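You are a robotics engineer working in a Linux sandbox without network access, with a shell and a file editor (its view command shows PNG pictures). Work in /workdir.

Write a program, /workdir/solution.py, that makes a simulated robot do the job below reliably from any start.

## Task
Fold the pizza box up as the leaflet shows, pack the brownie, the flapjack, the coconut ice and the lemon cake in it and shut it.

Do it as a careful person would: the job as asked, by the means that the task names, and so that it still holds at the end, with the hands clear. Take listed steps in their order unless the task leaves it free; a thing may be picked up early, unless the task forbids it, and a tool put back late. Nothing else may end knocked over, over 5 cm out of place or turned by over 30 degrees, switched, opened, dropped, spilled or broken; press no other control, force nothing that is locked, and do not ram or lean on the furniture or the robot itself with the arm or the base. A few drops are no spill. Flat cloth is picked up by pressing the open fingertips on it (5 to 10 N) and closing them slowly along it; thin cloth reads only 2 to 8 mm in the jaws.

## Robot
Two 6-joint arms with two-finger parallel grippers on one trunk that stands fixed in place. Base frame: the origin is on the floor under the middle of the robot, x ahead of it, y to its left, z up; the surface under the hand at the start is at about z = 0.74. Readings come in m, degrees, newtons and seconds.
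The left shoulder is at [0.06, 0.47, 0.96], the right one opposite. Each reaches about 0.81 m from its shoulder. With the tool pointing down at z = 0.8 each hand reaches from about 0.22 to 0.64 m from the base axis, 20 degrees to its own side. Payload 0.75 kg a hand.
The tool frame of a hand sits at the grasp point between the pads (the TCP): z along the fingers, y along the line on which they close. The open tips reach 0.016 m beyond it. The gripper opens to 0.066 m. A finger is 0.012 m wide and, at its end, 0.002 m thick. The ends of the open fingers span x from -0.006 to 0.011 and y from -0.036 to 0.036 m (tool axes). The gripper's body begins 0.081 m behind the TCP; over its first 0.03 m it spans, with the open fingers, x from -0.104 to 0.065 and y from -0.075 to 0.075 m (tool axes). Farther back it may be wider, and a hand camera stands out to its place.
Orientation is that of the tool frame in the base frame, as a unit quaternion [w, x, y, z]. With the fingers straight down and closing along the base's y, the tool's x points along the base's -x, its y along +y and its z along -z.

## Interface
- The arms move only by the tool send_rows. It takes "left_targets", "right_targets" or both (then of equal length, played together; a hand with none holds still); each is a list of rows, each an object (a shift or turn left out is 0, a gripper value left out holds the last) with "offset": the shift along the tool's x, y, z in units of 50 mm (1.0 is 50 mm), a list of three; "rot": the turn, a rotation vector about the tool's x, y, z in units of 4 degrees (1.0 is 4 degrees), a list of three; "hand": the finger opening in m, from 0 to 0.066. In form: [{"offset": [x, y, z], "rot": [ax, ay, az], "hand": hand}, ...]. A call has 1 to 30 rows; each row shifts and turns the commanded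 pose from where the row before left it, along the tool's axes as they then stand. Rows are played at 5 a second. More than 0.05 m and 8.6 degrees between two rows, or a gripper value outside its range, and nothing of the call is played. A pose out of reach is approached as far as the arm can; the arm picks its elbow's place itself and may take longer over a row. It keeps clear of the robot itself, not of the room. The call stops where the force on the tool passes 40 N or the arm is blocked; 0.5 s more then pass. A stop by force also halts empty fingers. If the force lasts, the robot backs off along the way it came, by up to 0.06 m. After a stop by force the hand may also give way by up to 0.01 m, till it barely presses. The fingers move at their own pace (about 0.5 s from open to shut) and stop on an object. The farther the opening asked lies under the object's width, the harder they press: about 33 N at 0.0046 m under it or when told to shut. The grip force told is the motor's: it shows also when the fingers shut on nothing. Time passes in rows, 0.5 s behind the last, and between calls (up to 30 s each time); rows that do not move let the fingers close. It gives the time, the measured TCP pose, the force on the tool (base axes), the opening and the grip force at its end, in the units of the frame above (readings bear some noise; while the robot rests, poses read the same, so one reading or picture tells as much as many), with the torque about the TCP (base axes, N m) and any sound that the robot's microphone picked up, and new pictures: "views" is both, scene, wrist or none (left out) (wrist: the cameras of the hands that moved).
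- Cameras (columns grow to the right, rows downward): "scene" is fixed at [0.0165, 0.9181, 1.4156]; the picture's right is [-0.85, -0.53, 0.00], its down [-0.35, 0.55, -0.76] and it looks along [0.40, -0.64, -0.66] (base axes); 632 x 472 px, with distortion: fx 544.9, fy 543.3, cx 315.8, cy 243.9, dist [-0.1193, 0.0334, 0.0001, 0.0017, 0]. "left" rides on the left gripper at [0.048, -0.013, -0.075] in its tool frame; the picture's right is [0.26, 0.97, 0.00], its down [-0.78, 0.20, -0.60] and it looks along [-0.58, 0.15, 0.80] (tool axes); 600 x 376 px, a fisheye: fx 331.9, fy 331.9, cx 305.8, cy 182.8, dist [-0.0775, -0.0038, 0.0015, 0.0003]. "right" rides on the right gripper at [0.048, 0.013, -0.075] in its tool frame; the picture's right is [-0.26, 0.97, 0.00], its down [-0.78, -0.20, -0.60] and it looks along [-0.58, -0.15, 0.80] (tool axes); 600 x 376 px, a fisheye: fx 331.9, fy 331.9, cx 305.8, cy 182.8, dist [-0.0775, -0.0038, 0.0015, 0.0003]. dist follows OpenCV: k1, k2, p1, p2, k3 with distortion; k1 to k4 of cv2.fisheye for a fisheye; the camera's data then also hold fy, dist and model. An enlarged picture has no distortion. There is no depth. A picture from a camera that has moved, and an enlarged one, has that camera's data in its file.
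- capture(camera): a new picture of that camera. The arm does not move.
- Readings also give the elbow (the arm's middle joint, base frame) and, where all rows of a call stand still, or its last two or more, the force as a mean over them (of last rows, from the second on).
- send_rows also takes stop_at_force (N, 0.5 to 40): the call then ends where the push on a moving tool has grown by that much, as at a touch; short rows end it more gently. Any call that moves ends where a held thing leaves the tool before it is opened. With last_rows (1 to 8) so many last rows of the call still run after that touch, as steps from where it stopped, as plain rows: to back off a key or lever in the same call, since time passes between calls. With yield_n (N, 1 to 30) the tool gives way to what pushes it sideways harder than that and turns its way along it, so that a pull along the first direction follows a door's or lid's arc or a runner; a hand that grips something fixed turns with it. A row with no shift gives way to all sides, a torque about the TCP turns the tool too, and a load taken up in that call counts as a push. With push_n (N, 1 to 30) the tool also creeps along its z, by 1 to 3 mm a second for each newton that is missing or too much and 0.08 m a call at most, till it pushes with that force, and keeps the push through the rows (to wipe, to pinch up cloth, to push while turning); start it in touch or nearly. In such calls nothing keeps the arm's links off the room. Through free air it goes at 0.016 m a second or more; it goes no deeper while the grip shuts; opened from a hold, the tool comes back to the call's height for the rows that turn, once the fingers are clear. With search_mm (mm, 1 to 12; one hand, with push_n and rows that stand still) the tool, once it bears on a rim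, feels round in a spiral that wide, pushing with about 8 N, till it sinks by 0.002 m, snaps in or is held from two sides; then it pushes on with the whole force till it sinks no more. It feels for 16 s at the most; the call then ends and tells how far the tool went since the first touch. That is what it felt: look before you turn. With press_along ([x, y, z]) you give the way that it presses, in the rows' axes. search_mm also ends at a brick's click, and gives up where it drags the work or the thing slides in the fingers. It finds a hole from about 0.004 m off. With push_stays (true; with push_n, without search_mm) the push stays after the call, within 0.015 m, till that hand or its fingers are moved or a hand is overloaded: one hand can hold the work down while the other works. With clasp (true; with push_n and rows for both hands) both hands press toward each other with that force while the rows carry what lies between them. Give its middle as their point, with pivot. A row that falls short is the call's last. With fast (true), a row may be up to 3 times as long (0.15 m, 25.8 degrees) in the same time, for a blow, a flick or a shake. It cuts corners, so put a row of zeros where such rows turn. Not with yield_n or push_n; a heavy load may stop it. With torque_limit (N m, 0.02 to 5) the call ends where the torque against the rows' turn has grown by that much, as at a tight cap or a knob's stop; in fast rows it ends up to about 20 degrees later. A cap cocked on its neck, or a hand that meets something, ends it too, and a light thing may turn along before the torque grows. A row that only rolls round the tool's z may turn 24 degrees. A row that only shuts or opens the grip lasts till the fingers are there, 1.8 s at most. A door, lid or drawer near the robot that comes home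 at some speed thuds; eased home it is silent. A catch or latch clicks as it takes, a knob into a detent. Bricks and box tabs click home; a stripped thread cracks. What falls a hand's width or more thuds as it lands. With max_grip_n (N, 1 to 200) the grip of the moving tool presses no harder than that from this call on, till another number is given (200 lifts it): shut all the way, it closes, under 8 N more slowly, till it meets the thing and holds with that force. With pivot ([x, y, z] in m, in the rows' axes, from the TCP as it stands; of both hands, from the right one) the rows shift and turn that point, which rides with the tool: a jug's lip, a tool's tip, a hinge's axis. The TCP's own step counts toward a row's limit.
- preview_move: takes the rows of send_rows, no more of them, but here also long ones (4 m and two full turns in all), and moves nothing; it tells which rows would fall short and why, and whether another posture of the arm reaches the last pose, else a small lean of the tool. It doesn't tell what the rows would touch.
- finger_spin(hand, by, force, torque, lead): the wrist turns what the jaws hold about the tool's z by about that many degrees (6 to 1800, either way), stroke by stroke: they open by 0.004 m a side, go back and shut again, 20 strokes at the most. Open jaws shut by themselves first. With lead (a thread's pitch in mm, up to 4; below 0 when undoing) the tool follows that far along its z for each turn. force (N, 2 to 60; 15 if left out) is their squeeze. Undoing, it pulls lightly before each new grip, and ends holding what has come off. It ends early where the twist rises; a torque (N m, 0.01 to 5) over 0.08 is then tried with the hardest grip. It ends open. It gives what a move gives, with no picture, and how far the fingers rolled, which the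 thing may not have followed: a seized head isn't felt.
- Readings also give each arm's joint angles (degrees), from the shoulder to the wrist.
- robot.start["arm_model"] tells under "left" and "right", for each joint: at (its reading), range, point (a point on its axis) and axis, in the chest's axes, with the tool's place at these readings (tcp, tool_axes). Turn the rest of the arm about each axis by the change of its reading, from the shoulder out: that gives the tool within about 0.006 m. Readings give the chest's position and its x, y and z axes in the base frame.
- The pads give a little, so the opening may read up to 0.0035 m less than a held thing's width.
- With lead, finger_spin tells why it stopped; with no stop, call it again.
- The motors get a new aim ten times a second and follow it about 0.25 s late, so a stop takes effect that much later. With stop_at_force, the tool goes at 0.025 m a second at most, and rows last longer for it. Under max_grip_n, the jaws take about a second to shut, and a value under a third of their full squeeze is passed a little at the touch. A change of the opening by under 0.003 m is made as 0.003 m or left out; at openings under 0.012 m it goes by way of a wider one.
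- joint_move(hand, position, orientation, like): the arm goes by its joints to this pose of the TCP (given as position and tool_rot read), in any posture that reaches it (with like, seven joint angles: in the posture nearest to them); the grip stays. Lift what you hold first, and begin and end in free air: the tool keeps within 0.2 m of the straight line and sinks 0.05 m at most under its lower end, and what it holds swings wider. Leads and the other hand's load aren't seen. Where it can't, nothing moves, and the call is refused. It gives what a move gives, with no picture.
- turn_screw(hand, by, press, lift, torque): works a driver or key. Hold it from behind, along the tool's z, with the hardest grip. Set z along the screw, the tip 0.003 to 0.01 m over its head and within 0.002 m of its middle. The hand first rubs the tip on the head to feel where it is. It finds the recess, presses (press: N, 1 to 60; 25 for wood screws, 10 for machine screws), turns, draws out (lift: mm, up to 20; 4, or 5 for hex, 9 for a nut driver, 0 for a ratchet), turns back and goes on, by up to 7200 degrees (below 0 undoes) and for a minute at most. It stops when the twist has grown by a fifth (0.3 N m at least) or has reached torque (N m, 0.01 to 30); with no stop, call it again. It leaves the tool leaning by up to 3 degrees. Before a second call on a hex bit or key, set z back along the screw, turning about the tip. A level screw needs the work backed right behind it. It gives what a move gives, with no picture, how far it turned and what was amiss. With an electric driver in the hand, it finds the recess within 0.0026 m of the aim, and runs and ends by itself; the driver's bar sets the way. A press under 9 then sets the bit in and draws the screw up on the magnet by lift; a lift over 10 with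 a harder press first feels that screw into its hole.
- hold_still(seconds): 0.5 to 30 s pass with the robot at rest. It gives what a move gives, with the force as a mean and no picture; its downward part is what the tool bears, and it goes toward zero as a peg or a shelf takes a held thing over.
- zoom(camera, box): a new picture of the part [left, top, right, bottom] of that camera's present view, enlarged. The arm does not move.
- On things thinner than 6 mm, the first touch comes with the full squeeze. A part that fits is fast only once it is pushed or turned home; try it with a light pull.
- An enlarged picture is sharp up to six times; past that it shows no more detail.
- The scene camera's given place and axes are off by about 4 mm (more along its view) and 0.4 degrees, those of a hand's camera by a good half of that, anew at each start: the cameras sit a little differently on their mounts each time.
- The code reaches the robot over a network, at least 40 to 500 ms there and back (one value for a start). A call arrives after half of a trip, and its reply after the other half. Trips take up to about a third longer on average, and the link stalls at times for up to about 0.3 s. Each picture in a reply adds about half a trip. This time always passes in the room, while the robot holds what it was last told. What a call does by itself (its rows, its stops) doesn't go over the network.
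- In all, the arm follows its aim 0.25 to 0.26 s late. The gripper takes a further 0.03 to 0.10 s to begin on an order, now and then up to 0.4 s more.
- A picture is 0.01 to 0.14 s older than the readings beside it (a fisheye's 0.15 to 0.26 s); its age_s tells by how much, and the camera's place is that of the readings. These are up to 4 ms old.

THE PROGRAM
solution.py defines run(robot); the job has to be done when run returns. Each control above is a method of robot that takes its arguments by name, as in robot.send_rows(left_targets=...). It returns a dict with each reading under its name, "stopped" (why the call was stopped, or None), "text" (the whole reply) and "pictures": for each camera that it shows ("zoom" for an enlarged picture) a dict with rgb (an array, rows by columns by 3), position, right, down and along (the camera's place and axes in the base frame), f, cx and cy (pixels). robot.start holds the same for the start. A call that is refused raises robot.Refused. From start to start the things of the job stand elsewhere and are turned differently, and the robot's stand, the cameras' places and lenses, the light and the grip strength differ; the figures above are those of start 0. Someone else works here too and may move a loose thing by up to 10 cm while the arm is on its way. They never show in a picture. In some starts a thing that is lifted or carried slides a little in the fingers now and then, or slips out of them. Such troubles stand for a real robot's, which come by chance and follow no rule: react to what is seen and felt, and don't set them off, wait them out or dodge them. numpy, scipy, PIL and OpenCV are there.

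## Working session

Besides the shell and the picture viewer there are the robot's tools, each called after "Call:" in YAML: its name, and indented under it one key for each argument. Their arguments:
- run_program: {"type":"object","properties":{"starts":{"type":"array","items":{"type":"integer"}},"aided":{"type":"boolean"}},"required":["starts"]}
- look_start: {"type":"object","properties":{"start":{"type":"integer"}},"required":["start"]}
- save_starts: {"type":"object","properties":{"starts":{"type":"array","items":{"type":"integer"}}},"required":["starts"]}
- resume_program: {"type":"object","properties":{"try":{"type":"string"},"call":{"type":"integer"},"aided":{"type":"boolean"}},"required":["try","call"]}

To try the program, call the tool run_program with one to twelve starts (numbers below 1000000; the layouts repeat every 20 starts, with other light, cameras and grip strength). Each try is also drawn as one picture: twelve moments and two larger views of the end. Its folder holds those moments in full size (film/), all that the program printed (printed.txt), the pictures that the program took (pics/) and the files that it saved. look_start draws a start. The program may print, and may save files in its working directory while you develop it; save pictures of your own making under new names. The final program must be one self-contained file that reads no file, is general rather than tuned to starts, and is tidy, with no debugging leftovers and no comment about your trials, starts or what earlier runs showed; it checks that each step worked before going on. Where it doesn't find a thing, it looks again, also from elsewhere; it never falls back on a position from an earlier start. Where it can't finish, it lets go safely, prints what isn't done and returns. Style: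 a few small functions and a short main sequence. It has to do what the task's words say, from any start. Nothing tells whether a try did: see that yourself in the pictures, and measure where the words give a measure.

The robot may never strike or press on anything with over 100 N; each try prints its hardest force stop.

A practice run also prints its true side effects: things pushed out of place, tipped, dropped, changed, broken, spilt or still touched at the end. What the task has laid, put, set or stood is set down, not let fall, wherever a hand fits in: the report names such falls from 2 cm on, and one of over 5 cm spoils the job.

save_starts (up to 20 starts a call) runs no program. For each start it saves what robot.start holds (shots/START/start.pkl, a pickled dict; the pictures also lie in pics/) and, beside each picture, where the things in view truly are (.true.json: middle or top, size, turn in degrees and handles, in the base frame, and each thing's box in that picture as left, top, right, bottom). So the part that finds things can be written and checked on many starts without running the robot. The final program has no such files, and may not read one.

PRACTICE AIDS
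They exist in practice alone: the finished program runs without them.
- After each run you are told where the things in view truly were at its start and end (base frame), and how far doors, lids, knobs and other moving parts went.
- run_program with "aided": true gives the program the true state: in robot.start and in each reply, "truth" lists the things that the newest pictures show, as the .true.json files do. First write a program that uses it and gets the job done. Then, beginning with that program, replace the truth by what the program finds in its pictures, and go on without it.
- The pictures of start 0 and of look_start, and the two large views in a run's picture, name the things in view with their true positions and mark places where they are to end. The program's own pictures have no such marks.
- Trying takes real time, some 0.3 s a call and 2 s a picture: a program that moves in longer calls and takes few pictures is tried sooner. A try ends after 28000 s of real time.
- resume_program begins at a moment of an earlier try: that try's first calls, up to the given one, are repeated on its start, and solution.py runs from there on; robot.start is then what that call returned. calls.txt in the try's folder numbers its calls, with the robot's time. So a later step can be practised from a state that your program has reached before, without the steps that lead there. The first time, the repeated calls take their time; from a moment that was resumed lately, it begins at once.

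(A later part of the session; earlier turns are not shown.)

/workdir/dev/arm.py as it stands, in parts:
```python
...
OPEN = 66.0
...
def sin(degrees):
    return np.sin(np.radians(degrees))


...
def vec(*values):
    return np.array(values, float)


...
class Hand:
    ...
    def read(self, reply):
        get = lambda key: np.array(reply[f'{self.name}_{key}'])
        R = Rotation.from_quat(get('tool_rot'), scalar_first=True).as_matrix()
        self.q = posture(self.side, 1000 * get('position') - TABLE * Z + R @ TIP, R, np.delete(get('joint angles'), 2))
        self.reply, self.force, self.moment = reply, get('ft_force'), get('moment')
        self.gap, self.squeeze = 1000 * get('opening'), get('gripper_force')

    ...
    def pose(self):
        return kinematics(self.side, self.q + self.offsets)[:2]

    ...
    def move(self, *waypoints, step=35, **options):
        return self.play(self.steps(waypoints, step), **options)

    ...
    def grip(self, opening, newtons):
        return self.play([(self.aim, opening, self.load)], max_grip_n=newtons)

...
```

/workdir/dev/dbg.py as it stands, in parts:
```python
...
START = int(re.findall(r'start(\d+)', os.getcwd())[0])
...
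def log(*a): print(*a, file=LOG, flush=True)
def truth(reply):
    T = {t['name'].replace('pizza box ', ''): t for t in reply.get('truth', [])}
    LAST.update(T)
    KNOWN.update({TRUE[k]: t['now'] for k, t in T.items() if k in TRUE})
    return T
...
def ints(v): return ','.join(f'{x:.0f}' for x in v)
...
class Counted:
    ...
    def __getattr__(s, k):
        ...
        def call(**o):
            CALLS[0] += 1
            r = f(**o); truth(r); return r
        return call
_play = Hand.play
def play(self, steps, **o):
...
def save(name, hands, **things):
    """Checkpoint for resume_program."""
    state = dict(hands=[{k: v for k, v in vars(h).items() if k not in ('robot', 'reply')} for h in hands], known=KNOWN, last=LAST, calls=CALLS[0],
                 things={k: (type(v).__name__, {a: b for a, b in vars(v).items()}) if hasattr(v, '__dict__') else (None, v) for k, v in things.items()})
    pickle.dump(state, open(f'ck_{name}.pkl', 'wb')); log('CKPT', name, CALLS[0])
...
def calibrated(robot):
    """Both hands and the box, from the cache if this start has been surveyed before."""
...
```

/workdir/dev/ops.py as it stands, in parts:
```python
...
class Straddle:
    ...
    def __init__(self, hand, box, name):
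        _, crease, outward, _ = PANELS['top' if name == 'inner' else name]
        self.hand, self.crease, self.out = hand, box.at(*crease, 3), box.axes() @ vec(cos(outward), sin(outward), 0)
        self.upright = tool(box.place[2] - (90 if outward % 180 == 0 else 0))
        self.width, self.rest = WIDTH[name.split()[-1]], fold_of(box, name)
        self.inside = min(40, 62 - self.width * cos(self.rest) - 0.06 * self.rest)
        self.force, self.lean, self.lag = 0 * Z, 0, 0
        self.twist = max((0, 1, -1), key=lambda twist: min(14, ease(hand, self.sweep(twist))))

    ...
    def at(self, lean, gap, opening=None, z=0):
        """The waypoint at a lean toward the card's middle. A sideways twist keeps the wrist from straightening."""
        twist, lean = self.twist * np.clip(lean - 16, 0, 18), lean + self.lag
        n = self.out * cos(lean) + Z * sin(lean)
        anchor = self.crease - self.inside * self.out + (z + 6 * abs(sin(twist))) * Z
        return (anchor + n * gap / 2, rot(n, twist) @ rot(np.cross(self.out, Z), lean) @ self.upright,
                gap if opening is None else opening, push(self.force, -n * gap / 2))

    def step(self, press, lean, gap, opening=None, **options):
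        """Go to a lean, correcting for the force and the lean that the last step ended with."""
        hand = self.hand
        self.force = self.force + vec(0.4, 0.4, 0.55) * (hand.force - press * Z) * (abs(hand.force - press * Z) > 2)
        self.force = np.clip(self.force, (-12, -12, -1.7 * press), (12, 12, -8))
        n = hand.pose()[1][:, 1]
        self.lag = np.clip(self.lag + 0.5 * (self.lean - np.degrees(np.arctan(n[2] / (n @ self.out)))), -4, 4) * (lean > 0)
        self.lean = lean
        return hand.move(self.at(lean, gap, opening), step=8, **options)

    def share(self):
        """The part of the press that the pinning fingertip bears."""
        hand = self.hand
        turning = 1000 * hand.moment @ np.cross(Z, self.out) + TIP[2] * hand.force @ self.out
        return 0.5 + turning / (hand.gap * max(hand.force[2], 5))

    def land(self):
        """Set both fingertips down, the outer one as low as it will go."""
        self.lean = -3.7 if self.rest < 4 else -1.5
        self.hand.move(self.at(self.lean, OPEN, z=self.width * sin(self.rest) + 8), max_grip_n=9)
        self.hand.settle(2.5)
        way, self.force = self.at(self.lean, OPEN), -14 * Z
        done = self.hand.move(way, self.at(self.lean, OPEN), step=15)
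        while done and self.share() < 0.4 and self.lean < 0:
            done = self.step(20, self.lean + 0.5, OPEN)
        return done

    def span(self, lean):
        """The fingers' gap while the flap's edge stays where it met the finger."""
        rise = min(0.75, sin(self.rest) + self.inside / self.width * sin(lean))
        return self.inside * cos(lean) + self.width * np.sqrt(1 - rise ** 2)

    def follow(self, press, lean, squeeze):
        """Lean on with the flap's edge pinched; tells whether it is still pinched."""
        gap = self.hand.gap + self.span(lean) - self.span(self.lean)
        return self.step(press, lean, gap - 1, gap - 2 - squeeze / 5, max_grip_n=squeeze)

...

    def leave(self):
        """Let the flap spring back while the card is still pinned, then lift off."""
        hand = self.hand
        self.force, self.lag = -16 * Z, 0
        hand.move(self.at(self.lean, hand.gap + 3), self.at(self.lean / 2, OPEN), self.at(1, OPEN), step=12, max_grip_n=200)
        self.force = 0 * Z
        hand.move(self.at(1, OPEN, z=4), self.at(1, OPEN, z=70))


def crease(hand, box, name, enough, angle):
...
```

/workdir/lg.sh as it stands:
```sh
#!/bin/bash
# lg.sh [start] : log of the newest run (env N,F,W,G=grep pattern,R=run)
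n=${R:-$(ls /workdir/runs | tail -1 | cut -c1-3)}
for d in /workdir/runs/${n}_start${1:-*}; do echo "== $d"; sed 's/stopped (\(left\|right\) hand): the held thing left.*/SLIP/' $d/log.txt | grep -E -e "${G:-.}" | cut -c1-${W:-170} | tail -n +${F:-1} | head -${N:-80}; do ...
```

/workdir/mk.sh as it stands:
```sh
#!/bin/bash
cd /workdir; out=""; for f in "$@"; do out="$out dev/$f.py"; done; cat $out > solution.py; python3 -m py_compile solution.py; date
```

```bash
cd /workdir
python3 - <<'EOF'
p='/workdir/dev/ops.py'; s=open(p).read()
s=s.replace('''        hand = self.hand
        self.force = self.force + vec(0.4, 0.4, 0.55) * (hand.force - press * Z) * (abs(hand.force - press * Z) > 2)
        self.force = np.clip(self.force, (-12, -12, -1.7 * press), (12, 12, -8))
''','''        hand, wanted = self.hand, press * (Z + self.drag * self.out)
        self.force = self.force + vec(0.4, 0.4, 0.55) * (hand.force - wanted)
        self.force = np.clip(self.force, -wanted - (8, 8, 15), -wanted + (8, 8, 15))
''')
s=s.replace("self.force, self.lean, self.lag = 0 * Z, 0, 0","self.force, self.lean, self.lag, self.drag = 0 * Z, 0, 0, 0")
s=s[:s.index("    def follow")]+'''    def follow(self, lean, squeeze):
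        """Lean on with the flap's edge pinched."""
        gap = self.hand.gap + self.span(lean) - self.span(self.lean)
        return self.step(25, lean, gap, gap - squeeze / 3.3)

    def fold(self, angle):
        """Pinch the flap's edge, lean the hand and close it, till the flap is at `angle` or goes no farther."""
        hand, flat = self.hand, self.rest < 4
        if not (self.land() and self.step(22, self.lean, 62, 62) and hand.grip(56, 8) and hand.grip(hand.gap - 3, 200)):
            return
        self.drag = 0.3
        for lean in [self.lean] * (1 + flat) + ([2, 6, 10, 14, 19, 25, 32, 39, 45] if flat else [3, 9, 16, 23, 30, 37, 44]):
            if not self.follow(lean, 15 if flat else 11 + lean / 8) or (hand.squeeze < 2 and self.rest < 25):
                return
        last = self.inside * sin(angle) / sin(angle - 45)
        while hand.gap > last + 1.5:
            gap = hand.gap
            if not self.step(25, 45, max(last, gap - 4), max(last - 4, gap - 8)) or hand.gap > gap - 1:
                return

'''+s[s.index("    def leave"):]
s=s.replace("self.at(1, OPEN), step=12, max_grip_n=200)","self.at(1, OPEN), step=12)").replace("self.hand.move(self.at(self.lean, OPEN, z=self.width * sin(self.rest) + 8), max_grip_n=9)","self.hand.move(self.at(self.lean, OPEN, z=self.width * sin(self.rest) + 8))")
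open(p,'w').write(s)
p='/workdir/dev/dbg.py'; s=open(p).read()
s=s.replace("            r = f(**o); truth(r); return r","""            r = f(**o); truth(r)
            if r.get('stopped'): log('  STOP', r['stopped'][:90], [ints(r[k]) for k in ('left_ft_force', 'right_ft_force')])
            return r""")
open(p,'w').write(s)
EOF
cat > dev/e1.py <<'EOF'
def run(robot):
    robot = Counted(robot)
    left, right, box = calibrated(robot)
    for name, enough, angle in {18: (('far side', 70, 138),), 38: (('near side', 70, 138),), 58: (('flap', 55, 125),), 78: (('far wing', 84, 168),)}[START]:
        log('---', name)
        crease(left, box, name, enough, angle)
    save('sides', (left, right), box=box)
EOF
./mk.sh arm see cal ops dbg e_loc e1
```

```text
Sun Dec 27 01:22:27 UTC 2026
```

Call:
run_program:
  starts: [18,38,58]
  aided: true

```text
start 18: the program ran to its end; ended at 126 s after 113 calls; force stops 0; side effects: none; picture: runs/034_start18/film.png
truly, at the start (base frame, m): pizza box middle [0.392, 0.191, 0.741], turned 3.0 degrees; brownie middle [0.499, -0.299, 0.759], turned -117.0 degrees; pizza box inside top [0.392, 0.192, 0.743], turned 3.0 degrees; flapjack middle [0.537, -0.222, 0.759], turned -115.0 degrees; coconut ice middle [0.409, -0.255, 0.759], turned -113.0 degrees; lemon cake middle [0.448, -0.178, 0.759], turned -116.0 degrees; pizza box left front ear middle [0.285, 0.068, 0.741], turned to -0.0 degrees (shut 90.0, open 0.0); square cake slab middle [0.473, -0.238, 0.744], turned -116.0 degrees; pizza box front wall middle [0.397, 0.074, 0.741], turned to -0.0 degrees (shut 90.0, open 0.0); pizza box wall top middle [0.398, 0.045, 0.741], turned to -0.0 degrees (shut 90.0, open 0.0); pizza box left side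 middle [0.28, 0.186, 0.741], turned to 0.0 degrees (shut 90.0, open 0.0); pizza box inner wall middle [0.399, 0.016, 0.741], turned to 0.0 degrees (shut 90.0, open 0.0); pizza box right front ear middle [0.509, 0.078, 0.741], turned to -0.0 degrees (shut 90.0, open 0.0); pizza box left back ear middle [0.275, 0.302, 0.741], turned to 0.0 degrees (shut 90.0, open 0.0); pizza box right side middle [0.504, 0.196, 0.741], turned to 0.0 degrees (shut 90.0, open 0.0); pizza box back wall middle [0.386, 0.308, 0.741], turned to -0.0 degrees (shut 90.0, open 0.0)
truly, at the end (base frame, m): pizza box middle [0.366, 0.18, 0.741], turned 8.0 degrees; brownie middle [0.499, -0.299, 0.759], turned -117.0 degrees; pizza box inside top [0.366, 0.182, 0.743], turned 8.0 degrees; flapjack middle [0.537, -0.222, 0.759], turned -115.0 degrees; coconut ice middle [0.409, -0.255, 0.759], turned -113.0 degrees; lemon cake middle [0.448, -0.178, 0.759], turned -116.0 degrees; pizza box right side middle [0.477, 0.196, 0.742], turned to 1.5 degrees (shut 90.0, open 0.0); pizza box right front ear middle [0.493, 0.079, 0.742], turned to 0.4 degrees (shut 90.0, open 0.0); pizza box right back ear middle [0.461, 0.311, 0.742], turned to 0.3 degrees (shut 90.0, open 0.0); pizza box front wall middle [0.382, 0.064, 0.742], turned to 0.2 degrees (shut 90.0, open 0.0); pizza box back wall middle [0.35, 0.296, 0.742], turned to 0.0 degrees (shut 90.0, open 0.0); pizza box wall top middle [0.386, 0.035, 0.742], turned to -0.1 degrees (shut 90.0, open 0.0); pizza box inner wall middle [0.39, 0.007, 0.742], turned to -0.0 degrees (shut 90.0, open 0.0); pizza box left side middle [0.255, 0.165, 0.742], turned to 0.2 degrees (shut 90.0, open 0.0); pizza box right lid wing middle [0.435, 0.425, 0.742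], turned to 0.0 degrees (shut 90.0, open 0.0); pizza box left front ear middle [0.271, 0.049, 0.742], turned to 0.2 degrees (shut 90.0, open 0.0)
truly, parts that move: pizza box left front ear turns from 90 (shut) to 0 (open) degrees: -0 at the start, -0 to 0.3 on the way, 0.2 at the end; pizza box front wall turns from 90 (shut) to 0 (open) degrees: -0 at the start, -0 to 0.3 on the way, 0.2 at the end; pizza box wall top turns from 90 (shut) to 0 (open) degrees: -0 at the start, -0.1 to -0 on the way, -0.1 at the end; pizza box left side turns from 90 (shut) to 0 (open) degrees: 0 at the start, 0 to 0.2 on the way, 0.2 at the end; pizza box inner wall turns from 90 (shut) to 0 (open) degrees: 0 at the start, 0 to 0 on the way, -0 at the end; pizza box right front ear turns from 90 (shut) to 0 (open) degrees: -0 at the start, -0 to 0.4 on the way, 0.4 at the end; pizza box left back ear turns from 90 (shut) to 0 (open) degrees: 0 at the start, 0 to 0.3 on the way, 0.3 at the end; pizza box right side turns from 90 (shut) to 0 (open) degrees: 0 at the start, 0 to 17.1 on the way, 1.5 at the end

start 38: the program ran to its end; ended at 142 s after 126 calls; force stops 1, the hardest at 45 N; side effects: none; picture: runs/034_start38/film.png
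truly, at the start (base frame, m): pizza box middle [0.392, 0.191, 0.741], turned 3.0 degrees; brownie middle [0.499, -0.299, 0.759], turned -117.0 degrees; pizza box inside top [0.392, 0.192, 0.743], turned 3.0 degrees; flapjack middle [0.537, -0.222, 0.759], turned -115.0 degrees; coconut ice middle [0.409, -0.255, 0.759], turned -113.0 degrees; lemon cake middle [0.448, -0.178, 0.759], turned -116.0 degrees; pizza box front wall middle [0.397, 0.074, 0.741], turned to -0.0 degrees (shut 90.0, open 0.0); pizza box left front ear middle [0.285, 0.068, 0.741], turned to -0.0 degrees (shut 90.0, open 0.0); pizza box wall top middle [0.398, 0.045, 0.741], turned to -0.0 degrees (shut 90.0, open 0.0); pizza box inner wall middle [0.399, 0.016, 0.741], turned to 0.0 degrees (shut 90.0, open 0.0); pizza box left side middle [0.28, 0.186, 0.741], turned to 0.0 degrees (shut 90.0, open 0.0); pizza box right front ear middle [0.509, 0.078, 0.741], turned to -0.0 degrees (shut 90.0, open 0.0); pizza box right side middle [0.504, 0.196, 0.741], turned to 0.0 degrees (shut 90.0, open 0.0); pizza box back wall middle [0.386, 0.308, 0.741], turned to -0.0 degrees (shut 90.0, open 0.0); pizza box left back ear middle [0.275, 0.302, 0.741], turned to 0.0 degrees (shut 90.0, open 0.0); square cake slab middle [0.473, -0.238, 0.744], turned -116.0 degrees
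truly, at the end (base frame, m): pizza box middle [0.42, 0.183, 0.741], turned -4.0 degrees; brownie middle [0.499, -0.299, 0.759], turned -117.0 degrees; pizza box inside top [0.42, 0.184, 0.743], turned -4.0 degrees; flapjack middle [0.537, -0.222, 0.759], turned -115.0 degrees; coconut ice middle [0.409, -0.255, 0.759], turned -113.0 degrees; lemon cake middle [0.448, -0.178, 0.759], turned -116.0 degrees; pizza box left side middle [0.326, 0.19, 0.766], turned to 71.7 degrees (shut 90.0, open 0.0); pizza box left front ear middle [0.317, 0.073, 0.766], turned to -1.0 degrees (shut 90.0, open 0.0); pizza box left back ear middle [0.334, 0.306, 0.766], turned to -1.1 degrees (shut 90.0, open 0.0); pizza box front wall middle [0.411, 0.066, 0.742], turned to 0.4 degrees (shut 90.0, open 0.0); pizza box back wall middle [0.429, 0.3, 0.741], turned to -0.0 degrees (shut 90.0, open 0.0); pizza box wall top middle [0.409, 0.037, 0.742], turned to -0.1 degrees (shut 90.0, open 0.0); pizza box inner wall middle [0.407, 0.009, 0.742], turned to -0.0 degrees (shut 90.0, open 0.0); pizza box right side middle [0.532, 0.174, 0.742], turned to 0.4 degrees (shut 90.0, open 0.0); pizza box left lid wing middle [0.336, 0.422, 0.742], turned to 0.2 degrees (shut 90.0, open 0.0); pizza box right front ear middle [0.523, 0.057, 0.742], turned to 0.4 degrees (shut 90.0, open 0.0)
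truly, parts that move: pizza box front wall turns from 90 (shut) to 0 (open) degrees: -0 at the start, -0 to 0.5 on the way, 0.4 at the end; pizza box left front ear turns from 90 (shut) to 0 (open) degrees: -0 at the start, -4.7 to 0.1 on the way, -1 at the end; pizza box wall top turns from 90 (shut) to 0 (open) degrees: -0 at the start, -0.1 to -0 on the way, -0.1 at the end; pizza box inner wall turns from 90 (shut) to 0 (open) degrees: 0 at the start, 0 to 0 on the way, -0 at the end; pizza box left side turns from 90 (shut) to 0 (open) degrees: 0 at the start, 0 to 138 on the way, 71.7 at the end; pizza box right front ear turns from 90 (shut) to 0 (open) degrees: -0 at the start, -0 to 0.4 on the way, 0.4 at the end; pizza box right side turns from 90 (shut) to 0 (open) degrees: 0 at the start, 0 to 0.4 on the way, 0.4 at the end; pizza box back wall turns from 90 (shut) to 0 (open) degrees: -0 at the start, -0 to 0.3 on the way, -0 at the end

start 58: the program ran to its end; ended at 129 s after 112 calls; force stops 3, the hardest at 45 N; side effects: none; picture: runs/034_start58/film.png
truly, at the start (base frame, m): pizza box middle [0.392, 0.191, 0.741], turned 3.0 degrees; brownie middle [0.499, -0.299, 0.759], turned -117.0 degrees; pizza box inside top [0.392, 0.192, 0.743], turned 3.0 degrees; flapjack middle [0.537, -0.222, 0.759], turned -115.0 degrees; coconut ice middle [0.409, -0.255, 0.759], turned -113.0 degrees; lemon cake middle [0.448, -0.178, 0.759], turned -116.0 degrees; pizza box front wall middle [0.397, 0.074, 0.741], turned to -0.0 degrees (shut 90.0, open 0.0); pizza box left front ear middle [0.285, 0.068, 0.741], turned to -0.0 degrees (shut 90.0, open 0.0); pizza box wall top middle [0.398, 0.045, 0.741], turned to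 -0.0 degrees (shut 90.0, open 0.0); pizza box inner wall middle [0.399, 0.016, 0.741], turned to 0.0 degrees (shut 90.0, open 0.0); square cake slab middle [0.473, -0.238, 0.744], turned -116.0 degrees; pizza box left side middle [0.28, 0.186, 0.741], turned to 0.0 degrees (shut 90.0, open 0.0); pizza box right front ear middle [0.509, 0.078, 0.741], turned to -0.0 degrees (shut 90.0, open 0.0); pizza box right side middle [0.504, 0.196, 0.741], turned to 0.0 degrees (shut 90.0, open 0.0); pizza box back wall middle [0.386, 0.308, 0.741], turned to -0.0 degrees (shut 90.0, open 0.0); pizza box left back ear middle [0.275, 0.302, 0.741], turned to 0.0 degrees (shut 90.0, open 0.0)
truly, at the end (base frame, m): pizza box middle [0.503, 0.129, 0.742], turned 21.0 degrees; brownie middle [0.499, -0.299, 0.759], turned -117.0 degrees; pizza box inside top [0.502, 0.13, 0.743], turned 21.0 degrees; flapjack middle [0.537, -0.222, 0.759], turned -115.0 degrees; coconut ice middle [0.409, -0.255, 0.759], turned -113.0 degrees; lemon cake middle [0.448, -0.178, 0.759], turned -116.0 degrees; pizza box lid flap middle [0.385, 0.434, 0.759], turned to 57.2 degrees (shut 90.0, open 0.0); pizza box lid middle [0.42, 0.343, 0.741], turned to 0.0 degrees (shut 90.0, open 0.0); pizza box left lid wing middle [0.324, 0.309, 0.742], turned to 0.9 degrees (shut 90.0, open 0.0); pizza box right lid wing middle [0.514, 0.383, 0.742], turned to 1.1 degrees (shut 90.0, open 0.0); pizza box back wall middle [0.461, 0.238, 0.741], turned to -0.0 degrees (shut 90.0, open 0.0); pizza box left back ear middle [0.356, 0.197, 0.742], turned to 0.3 degrees (shut 90.0, open 0.0); pizza box right back ear middle [0.565, 0.278, 0.742], turned to 0.2 degrees (shut 90.0, open 0.0); square cake slab middle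 [0.473, -0.238, 0.744], turned -116.0 degrees; pizza box left side middle [0.398, 0.088, 0.742], turned to 0.0 degrees (shut 90.0, open 0.0); pizza box right side middle [0.608, 0.169, 0.742], turned to 0.0 degrees (shut 90.0, open 0.0)
truly, parts that move: pizza box front wall turns from 90 (shut) to 0 (open) degrees: -0 at the start, -0 to -0 on the way, -0 at the end; pizza box left front ear turns from 90 (shut) to 0 (open) degrees: -0 at the start, -0 to -0 on the way, -0 at the end; pizza box wall top turns from 90 (shut) to 0 (open) degrees: -0 at the start, -0 to -0 on the way, -0 at the end; pizza box inner wall turns from 90 (shut) to 0 (open) degrees: 0 at the start, 0 to 0 on the way, 0 at the end; pizza box left side turns from 90 (shut) to 0 (open) degrees: 0 at the start, 0 to 0 on the way, 0 at the end; pizza box right front ear turns from 90 (shut) to 0 (open) degrees: -0 at the start, -0 to -0 on the way, -0 at the end; pizza box right side turns from 90 (shut) to 0 (open) degrees: 0 at the start, 0 to 0 on the way, 0 at the end; pizza box back wall turns from 90 (shut) to 0 (open) degrees: -0 at the start, -0.2 to 0.1 on the way, -0 at the end
```

```bash
cd /workdir; G='seen|---|STOP' ./lg.sh; N=75 W=100 ./lg.sh 18
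```

```text
== /workdir/runs/034_start18
--- far side
  seen [ 1.3  0.3 -0.6] n 114 [392. 191.   3.] {}
  seen [ 1.4  0.9 -0.5] n 118 [390. 190.   3.] {}
  seen [ 1.6  0.5 -0.5] n 111 [388. 190.   3.] {}
  seen [1.5 0.3 0.2] n 104 [385. 189.   3.] {}
  seen [ 2.4  0.6 -0.3] n 82 [374. 185.   6.] {}
  seen [ 2.   0.8 -0.3] n 78 [370. 183.   7.] {'FS': 2}
== /workdir/runs/034_start38
--- near side
  seen [-0.6 -0.  -0.5] n 108 [392. 191.   3.] {}
  seen [ 0.6 -0.5  0.3] n 103 [393. 190.   1.] {}
  seen [-0.4 -0.5  0.5] n 103 [395. 189.   0.] {}
  seen [-0.2  0.3  0.2] n 101 [396. 187.  -1.] {'NS': 4}
  STOP stopped in row 1 (left hand): the held thing left the tool; the commanded pose is now the  ['-1,0,4', '0,0,-1']
  seen [-1.6  0.5  0.1] n 100 [403. 185.  -3.] {'NS': 18}
  STOP stopped in row 1 (left hand): the force on the tool passed its limit at 45 N (the readings ['-0,-1,0', '-1,-1,-0']
  seen [-0.6 -0.7 -0.7] n 97 [415. 185.  -4.] {'NS': 36}
== /workdir/runs/034_start58
--- flap
  seen [-0.9  0.7 -0.7] n 60 [392. 191.   3.] {}
  seen [-0.7  1.  -0.2] n 57 [400. 187.   4.] {}
  seen [-1.5  1.1 -0.3] n 57 [416. 184.   7.] {'fl': 5}
  STOP stopped in row 1 (left hand): the force on the tool passed its limit at 40 N (the readings ['-2,0,8', '1,-2,1']
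  seen [-1.3  0.8 -0.4] n 52 [443. 170.  12.] {'fl': 20}
  seen [-1.9  0.9 -0.2] n 52 [466. 158.  16.] {'fl': 25}
  seen [-1.2  0.1 -0.3] n 54 [483. 145.  19.] {'fl': 26}
  STOP stopped in row 1 (left hand): the force on the tool passed its limit at 43 N (the readings ['3,-2,-1', '0,1,-0']
  STOP stopped in row 3 (left hand): the force on the tool passed its limit at 45 N (the readings ['-2,1,3', '1,-0,0']
== /workdir/runs/034_start18
--- far side
l#5 @502,197,123 e-1,0,-1 F-0,0,1 M0,1 a1,2 g66.1/0 
  seen [ 1.3  0.3 -0.6] n 114 [392. 191.   3.] {}
l#8 @502,196,9 e-2,1,-0 F-5,2,2 M1,2 a0,3 g66.1/0 
l#9 @502,196,1 e-0,1,2 F-9,3,20 M3,-44 a11,-6 g64.4/0 
l#10 @502,196,1 e-1,2,2 F1,-1,14 M-1,-44 a14,-7 g65.5/0 
l#11 @502,196,1 e-1,2,1 F4,-2,14 M0,48 a14,-7 g65.8/0 
l#12 @500,196,2 e-1,2,2 F1,-2,18 M-1,65 a15,-11 g62.3/1 
l#13 @500,196,2 e-1,2,2 F1,-2,17 M-3,63 a16,-11 g61.6/7 
l#14 @500,196,2 e-1,2,2 F2,-2,17 M-3,60 a16,-11 g61.6/7 
l#15 @500,196,2 e-1,2,2 F6,2,19 M13,52 a16,-11 g61.6/13 
l#16 @500,196,2 e-1,2,2 F5,0,22 M-1,58 a16,-11 g61.6/13 
l#17 @500,196,4 e-1,2,1 F9,0,23 M2,76 a7,-3 g61.2/13 FS=4 
l#18 @500,196,6 e-1,2,1 F9,1,26 M14,87 a2,6 g61.2/12 FS=8 [391,190,3] 
l#19 @499,196,8 e-4,3,-0 F7,2,26 M9,64 a-3,16 g54.9/0 FS=0 
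l#20 @502,196,4 e-2,1,1 F-7,3,21 M-4,76 a11,-2 g66.1/1 [390,190,3] 
l#21 @502,196,74 e-1,1,1 F-1,1,-1 M5,1 a1,2 g65.5/0 
l#22 @502,196,123 e-1,-1,1 F-1,-0,-1 M4,0 a1,-1 g65.5/0 
  seen [ 1.4  0.9 -0.5] n 118 [390. 190.   3.] {}
l#25 @500,196,9 e-2,-1,-1 F-3,2,1 M8,-1 a4,3 g65.5/0 
l#26 @500,196,1 e0,-0,2 F-10,3,20 M1,-48 a11,-7 g63.3/0 
l#27 @500,196,1 e-1,-0,2 F4,-2,14 M-3,-48 a10,-4 g65.5/0 
l#28 @500,196,1 e-1,-0,1 F4,-1,13 M-4,52 a14,-7 g65.5/0 
l#29 @498,196,2 e-1,0,2 F2,-3,17 M-1,62 a15,-11 g62.3/2 
l#30 @498,196,2 e-1,0,2 F3,-3,16 M-3,58 a15,-13 g61.9/7 
l#31 @498,196,2 e-1,0,2 F2,-2,16 M0,56 a15,-13 g61.9/7 
l#32 @498,196,2 e-1,0,2 F5,2,20 M7,46 a14,-13 g61.9/13 
l#33 @498,196,2 e-1,0,2 F5,1,23 M6,67 a12,-11 g61.9/13 
l#34 @498,196,4 e-1,-0,1 F9,0,25 M9,81 a9,-3 g61.6/12 FS=5 
l#35 @498,196,6 e-1,0,1 F10,0,25 M15,83 a2,5 g61.6/12 FS=9 
l#36 @498,196,8 e-4,1,0 F5,2,26 M12,67 a-4,13 g55.6/0 FS=0 [389,190,3] 
l#37 @500,196,4 e-3,-1,1 F-8,3,22 M4,81 a12,-4 g66.1/1 [388,190,3] 
l#38 @500,196,74 e-0,-0,-0 F-1,2,-2 M0,-1 a-1,0 g65.5/0 
l#39 @500,196,123 e-1,-1,-1 F-0,-0,-2 M4,-4 a-0,-0 g65.5/0 
  seen [ 1.6  0.5 -0.5] n 111 [388. 190.   3.] {}
l#42 @498,195,9 e-2,0,-0 F-4,2,1 M3,1 a2,3 g65.5/0 
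l#43 @498,195,1 e1,1,2 F-10,2,20 M1,-47 a10,-8 g64.0/0 
l#44 @498,195,1 e-0,0,2 F4,0,14 M2,-50 a12,-6 g65.8/1 
l#45 @498,195,1 e-0,0,2 F5,-4,12 M-5,45 a13,-7 g65.5/0 
l#46 @496,195,2 e0,0,2 F2,-1,17 M0,62 a15,-9 g62.6/0 
l#47 @496,195,2 e-0,0,2 F0,0,18 M3,68 a12,-11 g60.9/7 
l#48 @496,195,2 e-0,0,2 F1,0,19 M1,68 a12,-11 g60.9/7 
l#49 @496,195,2 e0,0,2 F4,2,20 M10,49 a12,-11 g60.9/10 
l#50 @496,195,2 e0,0,2 F5,2,22 M-1,56 a12,-11 g60.9/10 
l#51 @496,195,4 e-0,0,1 F8,-1,25 M5,81 a8,-4 g60.5/10 FS=5 
l#52 @496,195,6 e-1,1,1 F11,1,23 M10,76 a1,5 g60.5/9 FS=8 [387,189,3] 
l#53 @495,195,8 e-1,1,1 F10,-2,23 M6,74 a-3,10 g60.2/9 FS=13 
l#54 @495,195,11 e-4,2,-0 F6,2,27 M19,62 a-12,17 g54.9/0 FS=0 
l#55 @498,195,4 e-3,-0,1 F-8,2,23 M4,77 a10,-3 g66.1/1 [385,189,3] 
l#56 @498,195,74 e0,-1,-1 F-1,-0,-2 M1,-7 a1,3 g65.5/0 
l#57 @498,195,123 e1,-1,-0 F-1,-0,-1 M2,-4 a-2,-0 g65.5/0 
  seen [1.5 0.3 0.2] n 104 [385. 189.   3.] {}
l#60 @495,195,9 e-1,-0,-2 F-4,1,-0 M4,4 a2,4 g65.5/0 
l#61 @495,195,9 e1,-1,-2 F-1,1,0 M1,4 a-1,2 g65.5/0 
l#62 @495,195,9 e1,-1,-2 F1,-1,-1 M-4,5 a-1,0 g65.5/0 
l#63 @495,195,9 e0,-0,-3 F3,-2,-1 M-1,8 a1,2 g65.5/0 
l#64 @495,195,1 e3,2,2 F-0,-3,14 M-3,9 a7,-13 g64.8/0 
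l#65 @493,195,1 e3,2,2 F7,-3,12 M-2,34 a5,-18 g60.9/0 
l#66 @493,195,1 e1,2,2 F5,-2,13 M4,38 a6,-16 g57.7/7 
l#67 @493,195,1 e1,2,2 F4,-3,12 M2,39 a6,-16 g57.7/7 
l#68 @491,195,1 e2,2,2 F7,1,14 M-1,25 a1,-17 g56.0/7 [382,188,4] 
l#69 @490,195,1 e2,2,2 F9,-2,17 M-5,43 a4,-19 g55.6/13 
l#70 @490,195,4 e2,2,2 F10,1,21 M4,62 a0,-10 g55.6/12 FS=5 
l#71 @490,195,5 e1,2,1 F10,-0,23 M14,70 a-4,-6 g55.6/12 FS=9 [381,188,4] 
l#72 @490,195,7 e0,2,1 F11,0,24 M17,77 a-8,-0 g55.3/11 FS=13 [380,187,5] 
l#73 @489,195,9 e-1,3,1 F11,0,24 M27,66 a-19,10 g54.9/10 FS=16 [379,185,5] 
l#74 @488,195,12 e-6,4,-0 F10,1,26 M21,42 a-28,21 g47.9/0 FS=1 [378,184,6] 
l#75 @495,195,4 e-6,1,1 F-7,2,17 M-2,58 a13,-5 g66.1/0 [374,185,6] 
l#76 @495,195,74 e-1,2,5 F1,0,-2 M0,-5 a-1,-3 g66.1/0 
l#77 @495,195,123 e-1,-1,0 F-0,0,-1 M0,-3 a0,-1 g66.1/0 
  seen [ 2.4  0.6 -0.3] n 82 [374. 185.   6.] {}
l#80 @485,196,10 e0,0,0 F0,-0,1 M-1,-3 a0,1 g66.1/0 
l#81 @485,196,1 e1,1,2 F-8,2,21 M1,-64 a13,-9 g64.8/0 
l#82 @485,196,1 e0,1,2 F1,-0,15 M4,-47 a14,-5 g65.5/0 
l#83 @485,196,1 e1,1,2 F3,-1,13 M-4,48 a15,-7 g65.8/0 
```

```bash
cd /workdir; N=200 W=100 ./lg.sh 38 | tail -n +58 | grep -v 'g6[56].[0-9]/0 $'; N=200 W=100 ./lg.sh 58 | tail -n +58 | grep -v 'g6[56].[0-9]/0 $' | head -42
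```

```text
l#67 @289,189,2 e-0,2,2 F-2,1,20 M14,-66 a2,5 g61.9/0 
l#68 @289,189,2 e-0,2,2 F-2,2,22 M16,-69 a-1,9 g61.1/7 
l#69 @289,189,2 e-0,2,2 F-1,2,20 M16,-65 a-1,9 g60.9/10 
l#70 @289,189,2 e-0,2,1 F-5,-3,18 M-3,-48 a2,5 g60.8/13 
l#71 @289,189,2 e-0,2,1 F-6,-0,21 M6,-51 a2,5 g60.8/13 
l#72 @289,189,4 e-0,2,1 F-8,0,26 M11,-76 a3,0 g60.6/12 NS=8 
l#73 @290,189,6 e1,3,1 F-6,-1,23 M3,-74 a7,-6 g60.4/13 NS=13 [397,186,-2] 
l#74 @290,189,8 e2,4,1 F-8,-2,24 M8,-77 a12,-12 g60.1/11 NS=17 [398,185,-2] 
l#75 @291,189,11 e2,4,1 F-9,0,26 M7,-80 a15,-15 g59.7/10 NS=22 [399,185,-3] 
l#76 @292,189,13 e3,4,0 F-9,-0,27 M-1,-75 a16,-19 g58.2/11 NS=28 [400,184,-3] 
l#77 @294,189,16 e1,4,0 F-9,-1,30 M15,-70 a17,-21 g56.3/10 NS=35 
l#78 @297,189,18 e-0,3,1 F-8,1,28 M-2,-50 a19,-20 g53.9/8 NS=42 
  STOP stopped in row 1 (left hand): the held thing left the tool; the commanded pose is now the  ['
l#80 @295,193,21 e-0,0,0 F-1,1,1 M-4,-5 a1,1 g46.4/0 NS=19 [402,185,-3] 
l#81 @287,189,4 e-4,3,2 F-2,2,19 M14,-57 a4,8 g65.0/0 [403,185,-3] 
  seen [-1.6  0.5  0.1] n 100 [403. 185.  -3.] {'NS': 18}
l#88 @296,191,2 e-0,0,2 F-1,2,20 M11,-67 a1,5 g62.3/0 
l#89 @296,191,2 e2,-0,1 F-2,2,20 M6,-62 a-1,3 g58.5/9 
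l#90 @296,191,2 e2,-0,1 F-1,2,20 M10,-63 a-1,3 g58.5/9 
l#91 @298,191,2 e0,-0,1 F-8,1,24 M12,-47 a1,5 g58.5/9 
l#92 @298,191,4 e0,0,1 F-6,-1,22 M19,-59 a1,-2 g58.0/12 NS=23 
l#93 @299,191,7 e1,1,1 F-8,-2,22 M10,-58 a5,-8 g56.8/8 NS=31 [403,184,-3] 
l#94 @300,191,11 e0,1,1 F-8,-1,23 M19,-52 a8,-12 g54.7/10 NS=40 
l#95 @302,190,14 e-2,1,1 F-9,-2,26 M12,-56 a11,-17 g52.1/8 NS=48 
l#96 @305,190,16 e-3,2,1 F-10,1,27 M8,-43 a14,-17 g47.9/5 NS=53 [406,184,-3] 
l#97 @309,190,17 e-4,2,2 F-11,2,31 M5,-34 a13,-15 g44.2/13 NS=59 [409,184,-3] 
l#98 @312,190,18 e-5,2,3 F-9,-1,29 M11,-13 a16,-13 g43.0/20 NS=66 [409,184,-4] 
l#99 @314,190,17 e-6,2,6 F-8,4,33 M25,-12 a15,-4 g40.1/18 NS=70 
l#100 @314,190,16 e-6,2,9 F-7,-2,30 M31,26 a14,-0 g36.9/17 NS=71 
l#101 @315,190,15 e-7,2,12 F-9,3,32 M25,18 a14,2 g34.3/17 [410,184,-4] 
  STOP stopped in row 1 (left hand): the force on the tool passed its limit at 45 N (the readings ['
l#103 @310,192,31 e0,0,0 F-0,-0,-1 M-9,-14 a0,0 g32.4/1 NS=67 [414,184,-4] 
l#104 @294,191,4 e3,2,2 F4,-1,10 M8,-42 a-3,5 g66.0/0 NS=36 [417,185,-4] 
l#105 @294,191,74 e-1,-2,-1 F-1,0,-2 M-1,3 a-0,-4 g66.0/0 [415,185,-4] 
  seen [-0.6 -0.7 -0.7] n 97 [415. 185.  -4.] {'NS': 36}
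l#114 @316,192,2 e-2,-2,2 F-2,3,18 M6,-58 a-1,7 g61.8/0 [414,184,-4] 
l#115 @316,192,2 e0,-2,2 F0,2,15 M12,-47 a-1,5 g56.8/2 
l#116 @316,192,2 e1,-2,2 F1,1,16 M3,-43 a-1,2 g54.7/4 NS=39 
l#117 @319,192,2 e-1,-2,1 F-9,1,21 M4,-55 a3,5 g51.6/0 NS=44 [413,184,-4] 
l#118 @321,192,4 e-1,-1,1 F-6,2,25 M9,-63 a4,-5 g47.0/0 NS=54 
l#119 @324,192,7 e-0,-1,1 F-10,0,25 M-10,-52 a14,-14 g41.0/0 NS=68 
l#120 @328,191,9 e-0,-0,0 F-9,-1,24 M-11,-47 a18,-19 g34.0/0 NS=82 [413,184,-5] 
l#121 @332,191,9 e-0,0,-0 F-10,-0,28 M-9,-29 a21,-27 g25.3/0 NS=98 [414,185,-5] 
l#122 @337,191,9 e-0,-1,0 F-8,-2,27 M-6,-22 a23,-29 g17.9/0 NS=113 
l#123 @340,190,8 e-2,-0,1 F-8,1,30 M-2,-4 a26,-27 g12.1/1 NS=130 
l#124 @343,190,7 e-5,0,1 F-7,-1,27 M45,35 a30,-20 g8.3/26 nf=-5 NS=138 nb=-5 
l#125 @314,193,4 e1,-3,2 F5,-2,9 M2,-36 a-5,5 g66.0/2 nf=-1 NS=72 nb=-1 [422,183,-4] 
l#126 @314,193,74 e-3,-6,2 F-0,1,-2 M-2,-2 a-2,-1 g65.5/0 [420,183,-4] 
CKPT sides 126
l#64 @376,490,2 e-3,1,0 F-2,1,24 M-82,-6 a5,2 g61.9/0 [443,171,12] 
l#65 @376,490,2 e-2,-1,0 F-0,0,23 M-75,-1 a6,1 g58.3/9 
l#66 @376,490,2 e-2,-1,0 F-2,1,22 M-72,1 a6,1 g58.3/8 
l#67 @376,488,2 e-3,-0,0 F-3,7,20 M-38,-6 a3,2 g58.3/8 [445,170,12] 
l#68 @376,488,4 e-3,-1,0 F-5,7,25 M-56,-5 a2,5 g58.0/11 fl=26 [446,170,13] 
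l#69 @376,487,7 e-3,-4,-0 F0,7,20 M-38,-4 a-10,4 g56.9/7 fl=33 [453,169,14] 
l#70 @377,486,11 e-3,-6,-1 F0,8,25 M-41,1 a-21,0 g53.6/7 fl=42 [459,168,15] 
l#71 @377,483,14 e-4,-7,-1 F1,10,26 M-30,10 a-29,-1 g50.8/6 fl=52 [463,166,16] 
l#72 @378,480,16 e-6,-6,-2 F-2,8,29 M-30,-3 a-27,-3 g41.4/0 fl=54 [466,159,16] 
l#73 @375,492,4 e-3,-3,1 F-0,-4,14 M-49,-1 a8,7 g65.9/1 fl=25 [466,158,16] 
  seen [-1.9  0.9 -0.2] n 52 [466. 158.  16.] {'fl': 25}
l#81 @375,472,2 e-2,-0,0 F-1,-1,20 M-66,-16 a7,4 g61.9/0 [466,159,16] 
l#82 @375,472,2 e-2,-2,0 F-2,-2,23 M-64,-11 a6,2 g58.0/9 
l#83 @375,472,2 e-2,-2,0 F-2,-1,23 M-55,-16 a6,3 g58.0/8 
l#84 @376,470,2 e-2,-1,0 F-5,8,24 M-38,-5 a2,5 g58.0/8 [467,159,16] 
l#85 @376,469,4 e-2,-1,0 F-5,5,25 M-52,-12 a-2,6 g56.9/11 fl=31 
l#86 @376,468,7 e-3,-4,-0 F-1,7,20 M-30,-16 a-13,8 g54.0/6 fl=42 [470,157,17] 
l#87 @377,466,10 e-4,-7,-1 F0,8,24 M-35,-2 a-22,6 g49.3/4 fl=51 [477,153,18] 
l#88 @378,462,13 e-6,-7,-2 F-4,10,29 M-32,-10 a-26,4 g40.0/0 fl=55 [483,147,19] 
l#89 @375,474,4 e-3,-5,1 F-1,-3,14 M-52,-3 a7,5 g65.9/0 fl=26 [483,144,19] 
l#90 @375,474,74 e-1,-2,-1 F0,-0,-2 M0,-2 a-4,0 g65.9/0 [483,145,19] 
  seen [-1.2  0.1 -0.3] n 54 [483. 145.  19.] {'fl': 26}
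l#96 @378,453,2 e-2,1,0 F-0,-0,18 M-55,-18 a3,-0 g61.9/0 
l#97 @378,453,2 e-1,-1,0 F-1,0,17 M-52,-12 a3,3 g56.9/2 [483,146,19] 
l#98 @378,453,2 e-1,-1,0 F-2,0,18 M-48,-15 a3,3 g56.5/8 
l#99 @378,450,2 e-2,2,0 F-4,8,23 M-38,-12 a4,3 g56.5/8 
l#100 @379,450,4 e-3,1,0 F-4,6,23 M-38,-16 a-0,6 g54.7/9 fl=34 
l#101 @379,448,7 e-3,1,0 F-2,8,25 M-39,0 a-9,4 g53.3/10 fl=42 [487,146,20] 
l#102 @380,446,10 e-3,-0,-0 F-2,8,25 M-28,-6 a-16,2 g49.3/6 fl=52 [492,146,21] 
l#103 @381,443,12 e-5,-1,-1 F-2,10,24 M-26,-10 a-18,4 g40.3/0 fl=57 [496,139,21] 
l#104 @383,438,13 e-7,2,-0 F-2,11,30 M-22,-1 a-23,6 g33.8/4 fl=61 [499,134,22] 
l#105 @384,434,12 e-8,4,2 F-6,7,35 M-18,9 a-13,8 g32.4/19 fl=70 
l#106 @384,433,14 e-7,3,4 F-2,7,28 M-8,9 a-14,7 g30.6/14 fl=79 
l#107 @385,432,13 e-7,2,7 F-4,5,32 M1,11 a-6,5 g25.6/13 fl=86 
  STOP stopped in row 1 (left hand): the force on the tool passed its limit at 43 N (the readings ['
l#109 @378,429,16 e0,0,1 F-1,1,0 M0,-6 a0,-2 g18.0/1 fl=105 lid=2 [499,134,21] 
  STOP stopped in row 3 (left hand): the force on the tool passed its limit at 45 N (the readings ['
l#111 @375,435,22 e-0,0,-1 F2,0,-2 M-8,-2 a1,-0 g41.8/0 fl=57 lid=-0 [500,132,21] 
l#112 @377,454,74 e-2,-0,-1 F-0,1,-1 M4,0 a1,-1 g65.9/0 [503,129,21] 
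CKPT sides 112
```

```bash
cd /workdir
python3 - <<'EOF'
p='/workdir/dev/ops.py'; s=open(p).read()
a=s.index("    def step(");b=s.index("    def share")
s=s[:a]+'''    def step(self, press, drag, lean, gap, opening, squeeze):
        """Go to a lean, pressing down and dragging inward, with corrections for how the last step ended."""
        hand, wanted = self.hand, press * Z + drag * self.out
        miss = self.wanted - hand.force
        self.extra = np.clip(self.extra + vec(0.5 * miss[2], 0.3 * miss @ self.out), (-8, -4), (14, 4))
        self.wanted, self.force = wanted, -wanted - self.extra @ (Z, self.out)
        n = hand.pose()[1][:, 1]
        self.lag = np.clip(self.lag + 0.5 * (self.lean - np.degrees(np.arctan(n[2] / (n @ self.out)))), -4, 4) * (lean > 5)
        self.lean = lean
        return hand.move(self.at(lean, gap, opening), step=8, max_grip_n=squeeze)

'''+s[b:]
s=s.replace("self.force, self.lean, self.lag, self.drag = 0 * Z, 0, 0, 0","self.force, self.wanted, self.extra, self.lean, self.lag = 0 * Z, 18 * Z, vec(-3, 0), 0, 0")
s=s.replace("done = self.step(20, self.lean + 0.5, OPEN)","done = self.step(20, 0, self.lean + 0.35, OPEN, OPEN, 6)").replace("self.share() < 0.4 and","self.share() < 0.2 and")
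a=s.index("    def follow");b=s.index("    def leave")
s=s[:a]+'''    def follow(self, press, drag, lean, squeeze):
        """Lean on with the flap's edge pinched."""
        gap = self.hand.gap + self.span(lean) - self.span(self.lean)
        return self.step(press, drag, lean, gap - 0.5, gap - 3 - squeeze / 4, squeeze)

    def fold(self, angle):
        """Pinch the flap's edge, lean the hand and close it, till the flap is at `angle` or goes no farther."""
        hand = self.hand
        if not (self.land() and self.step(20, 0, self.lean, 62, 60, 6) and hand.grip(54, 6)):
            return
        if self.rest < 3:
            way = [(26, 6, self.lean + 1, 9), (29, 11, 1, 13), (29, 12, 2, 16)] + [(29, 12, lean, 16) for lean in (6, 10, 14, 18, 22)]
            return all(self.follow(*stage) and hand.squeeze > 3 for stage in way)
        if not all(self.follow(22, 5, lean, 7.5 - lean / 10) for lean in (2, 8, 15, 22, 29, 36, 41, 45)):
            return
        last = self.inside * sin(angle) / sin(angle - 45)
        while hand.gap > last + 1.5:
            gap = hand.gap
            if not self.step(25, 4, 45, max(last, gap - 4), max(last - 3, gap - 6), 5 if gap > 0.75 * self.inside else 14) or hand.gap > gap - 1:
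                return

'''+s[b:]
s=s.replace("self.at(1, OPEN), step=12)","self.at(1, OPEN), step=12, max_grip_n=200)")
open(p,'w').write(s)
EOF
./mk.sh arm see cal ops dbg e_loc e1
```

```text
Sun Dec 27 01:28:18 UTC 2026
```

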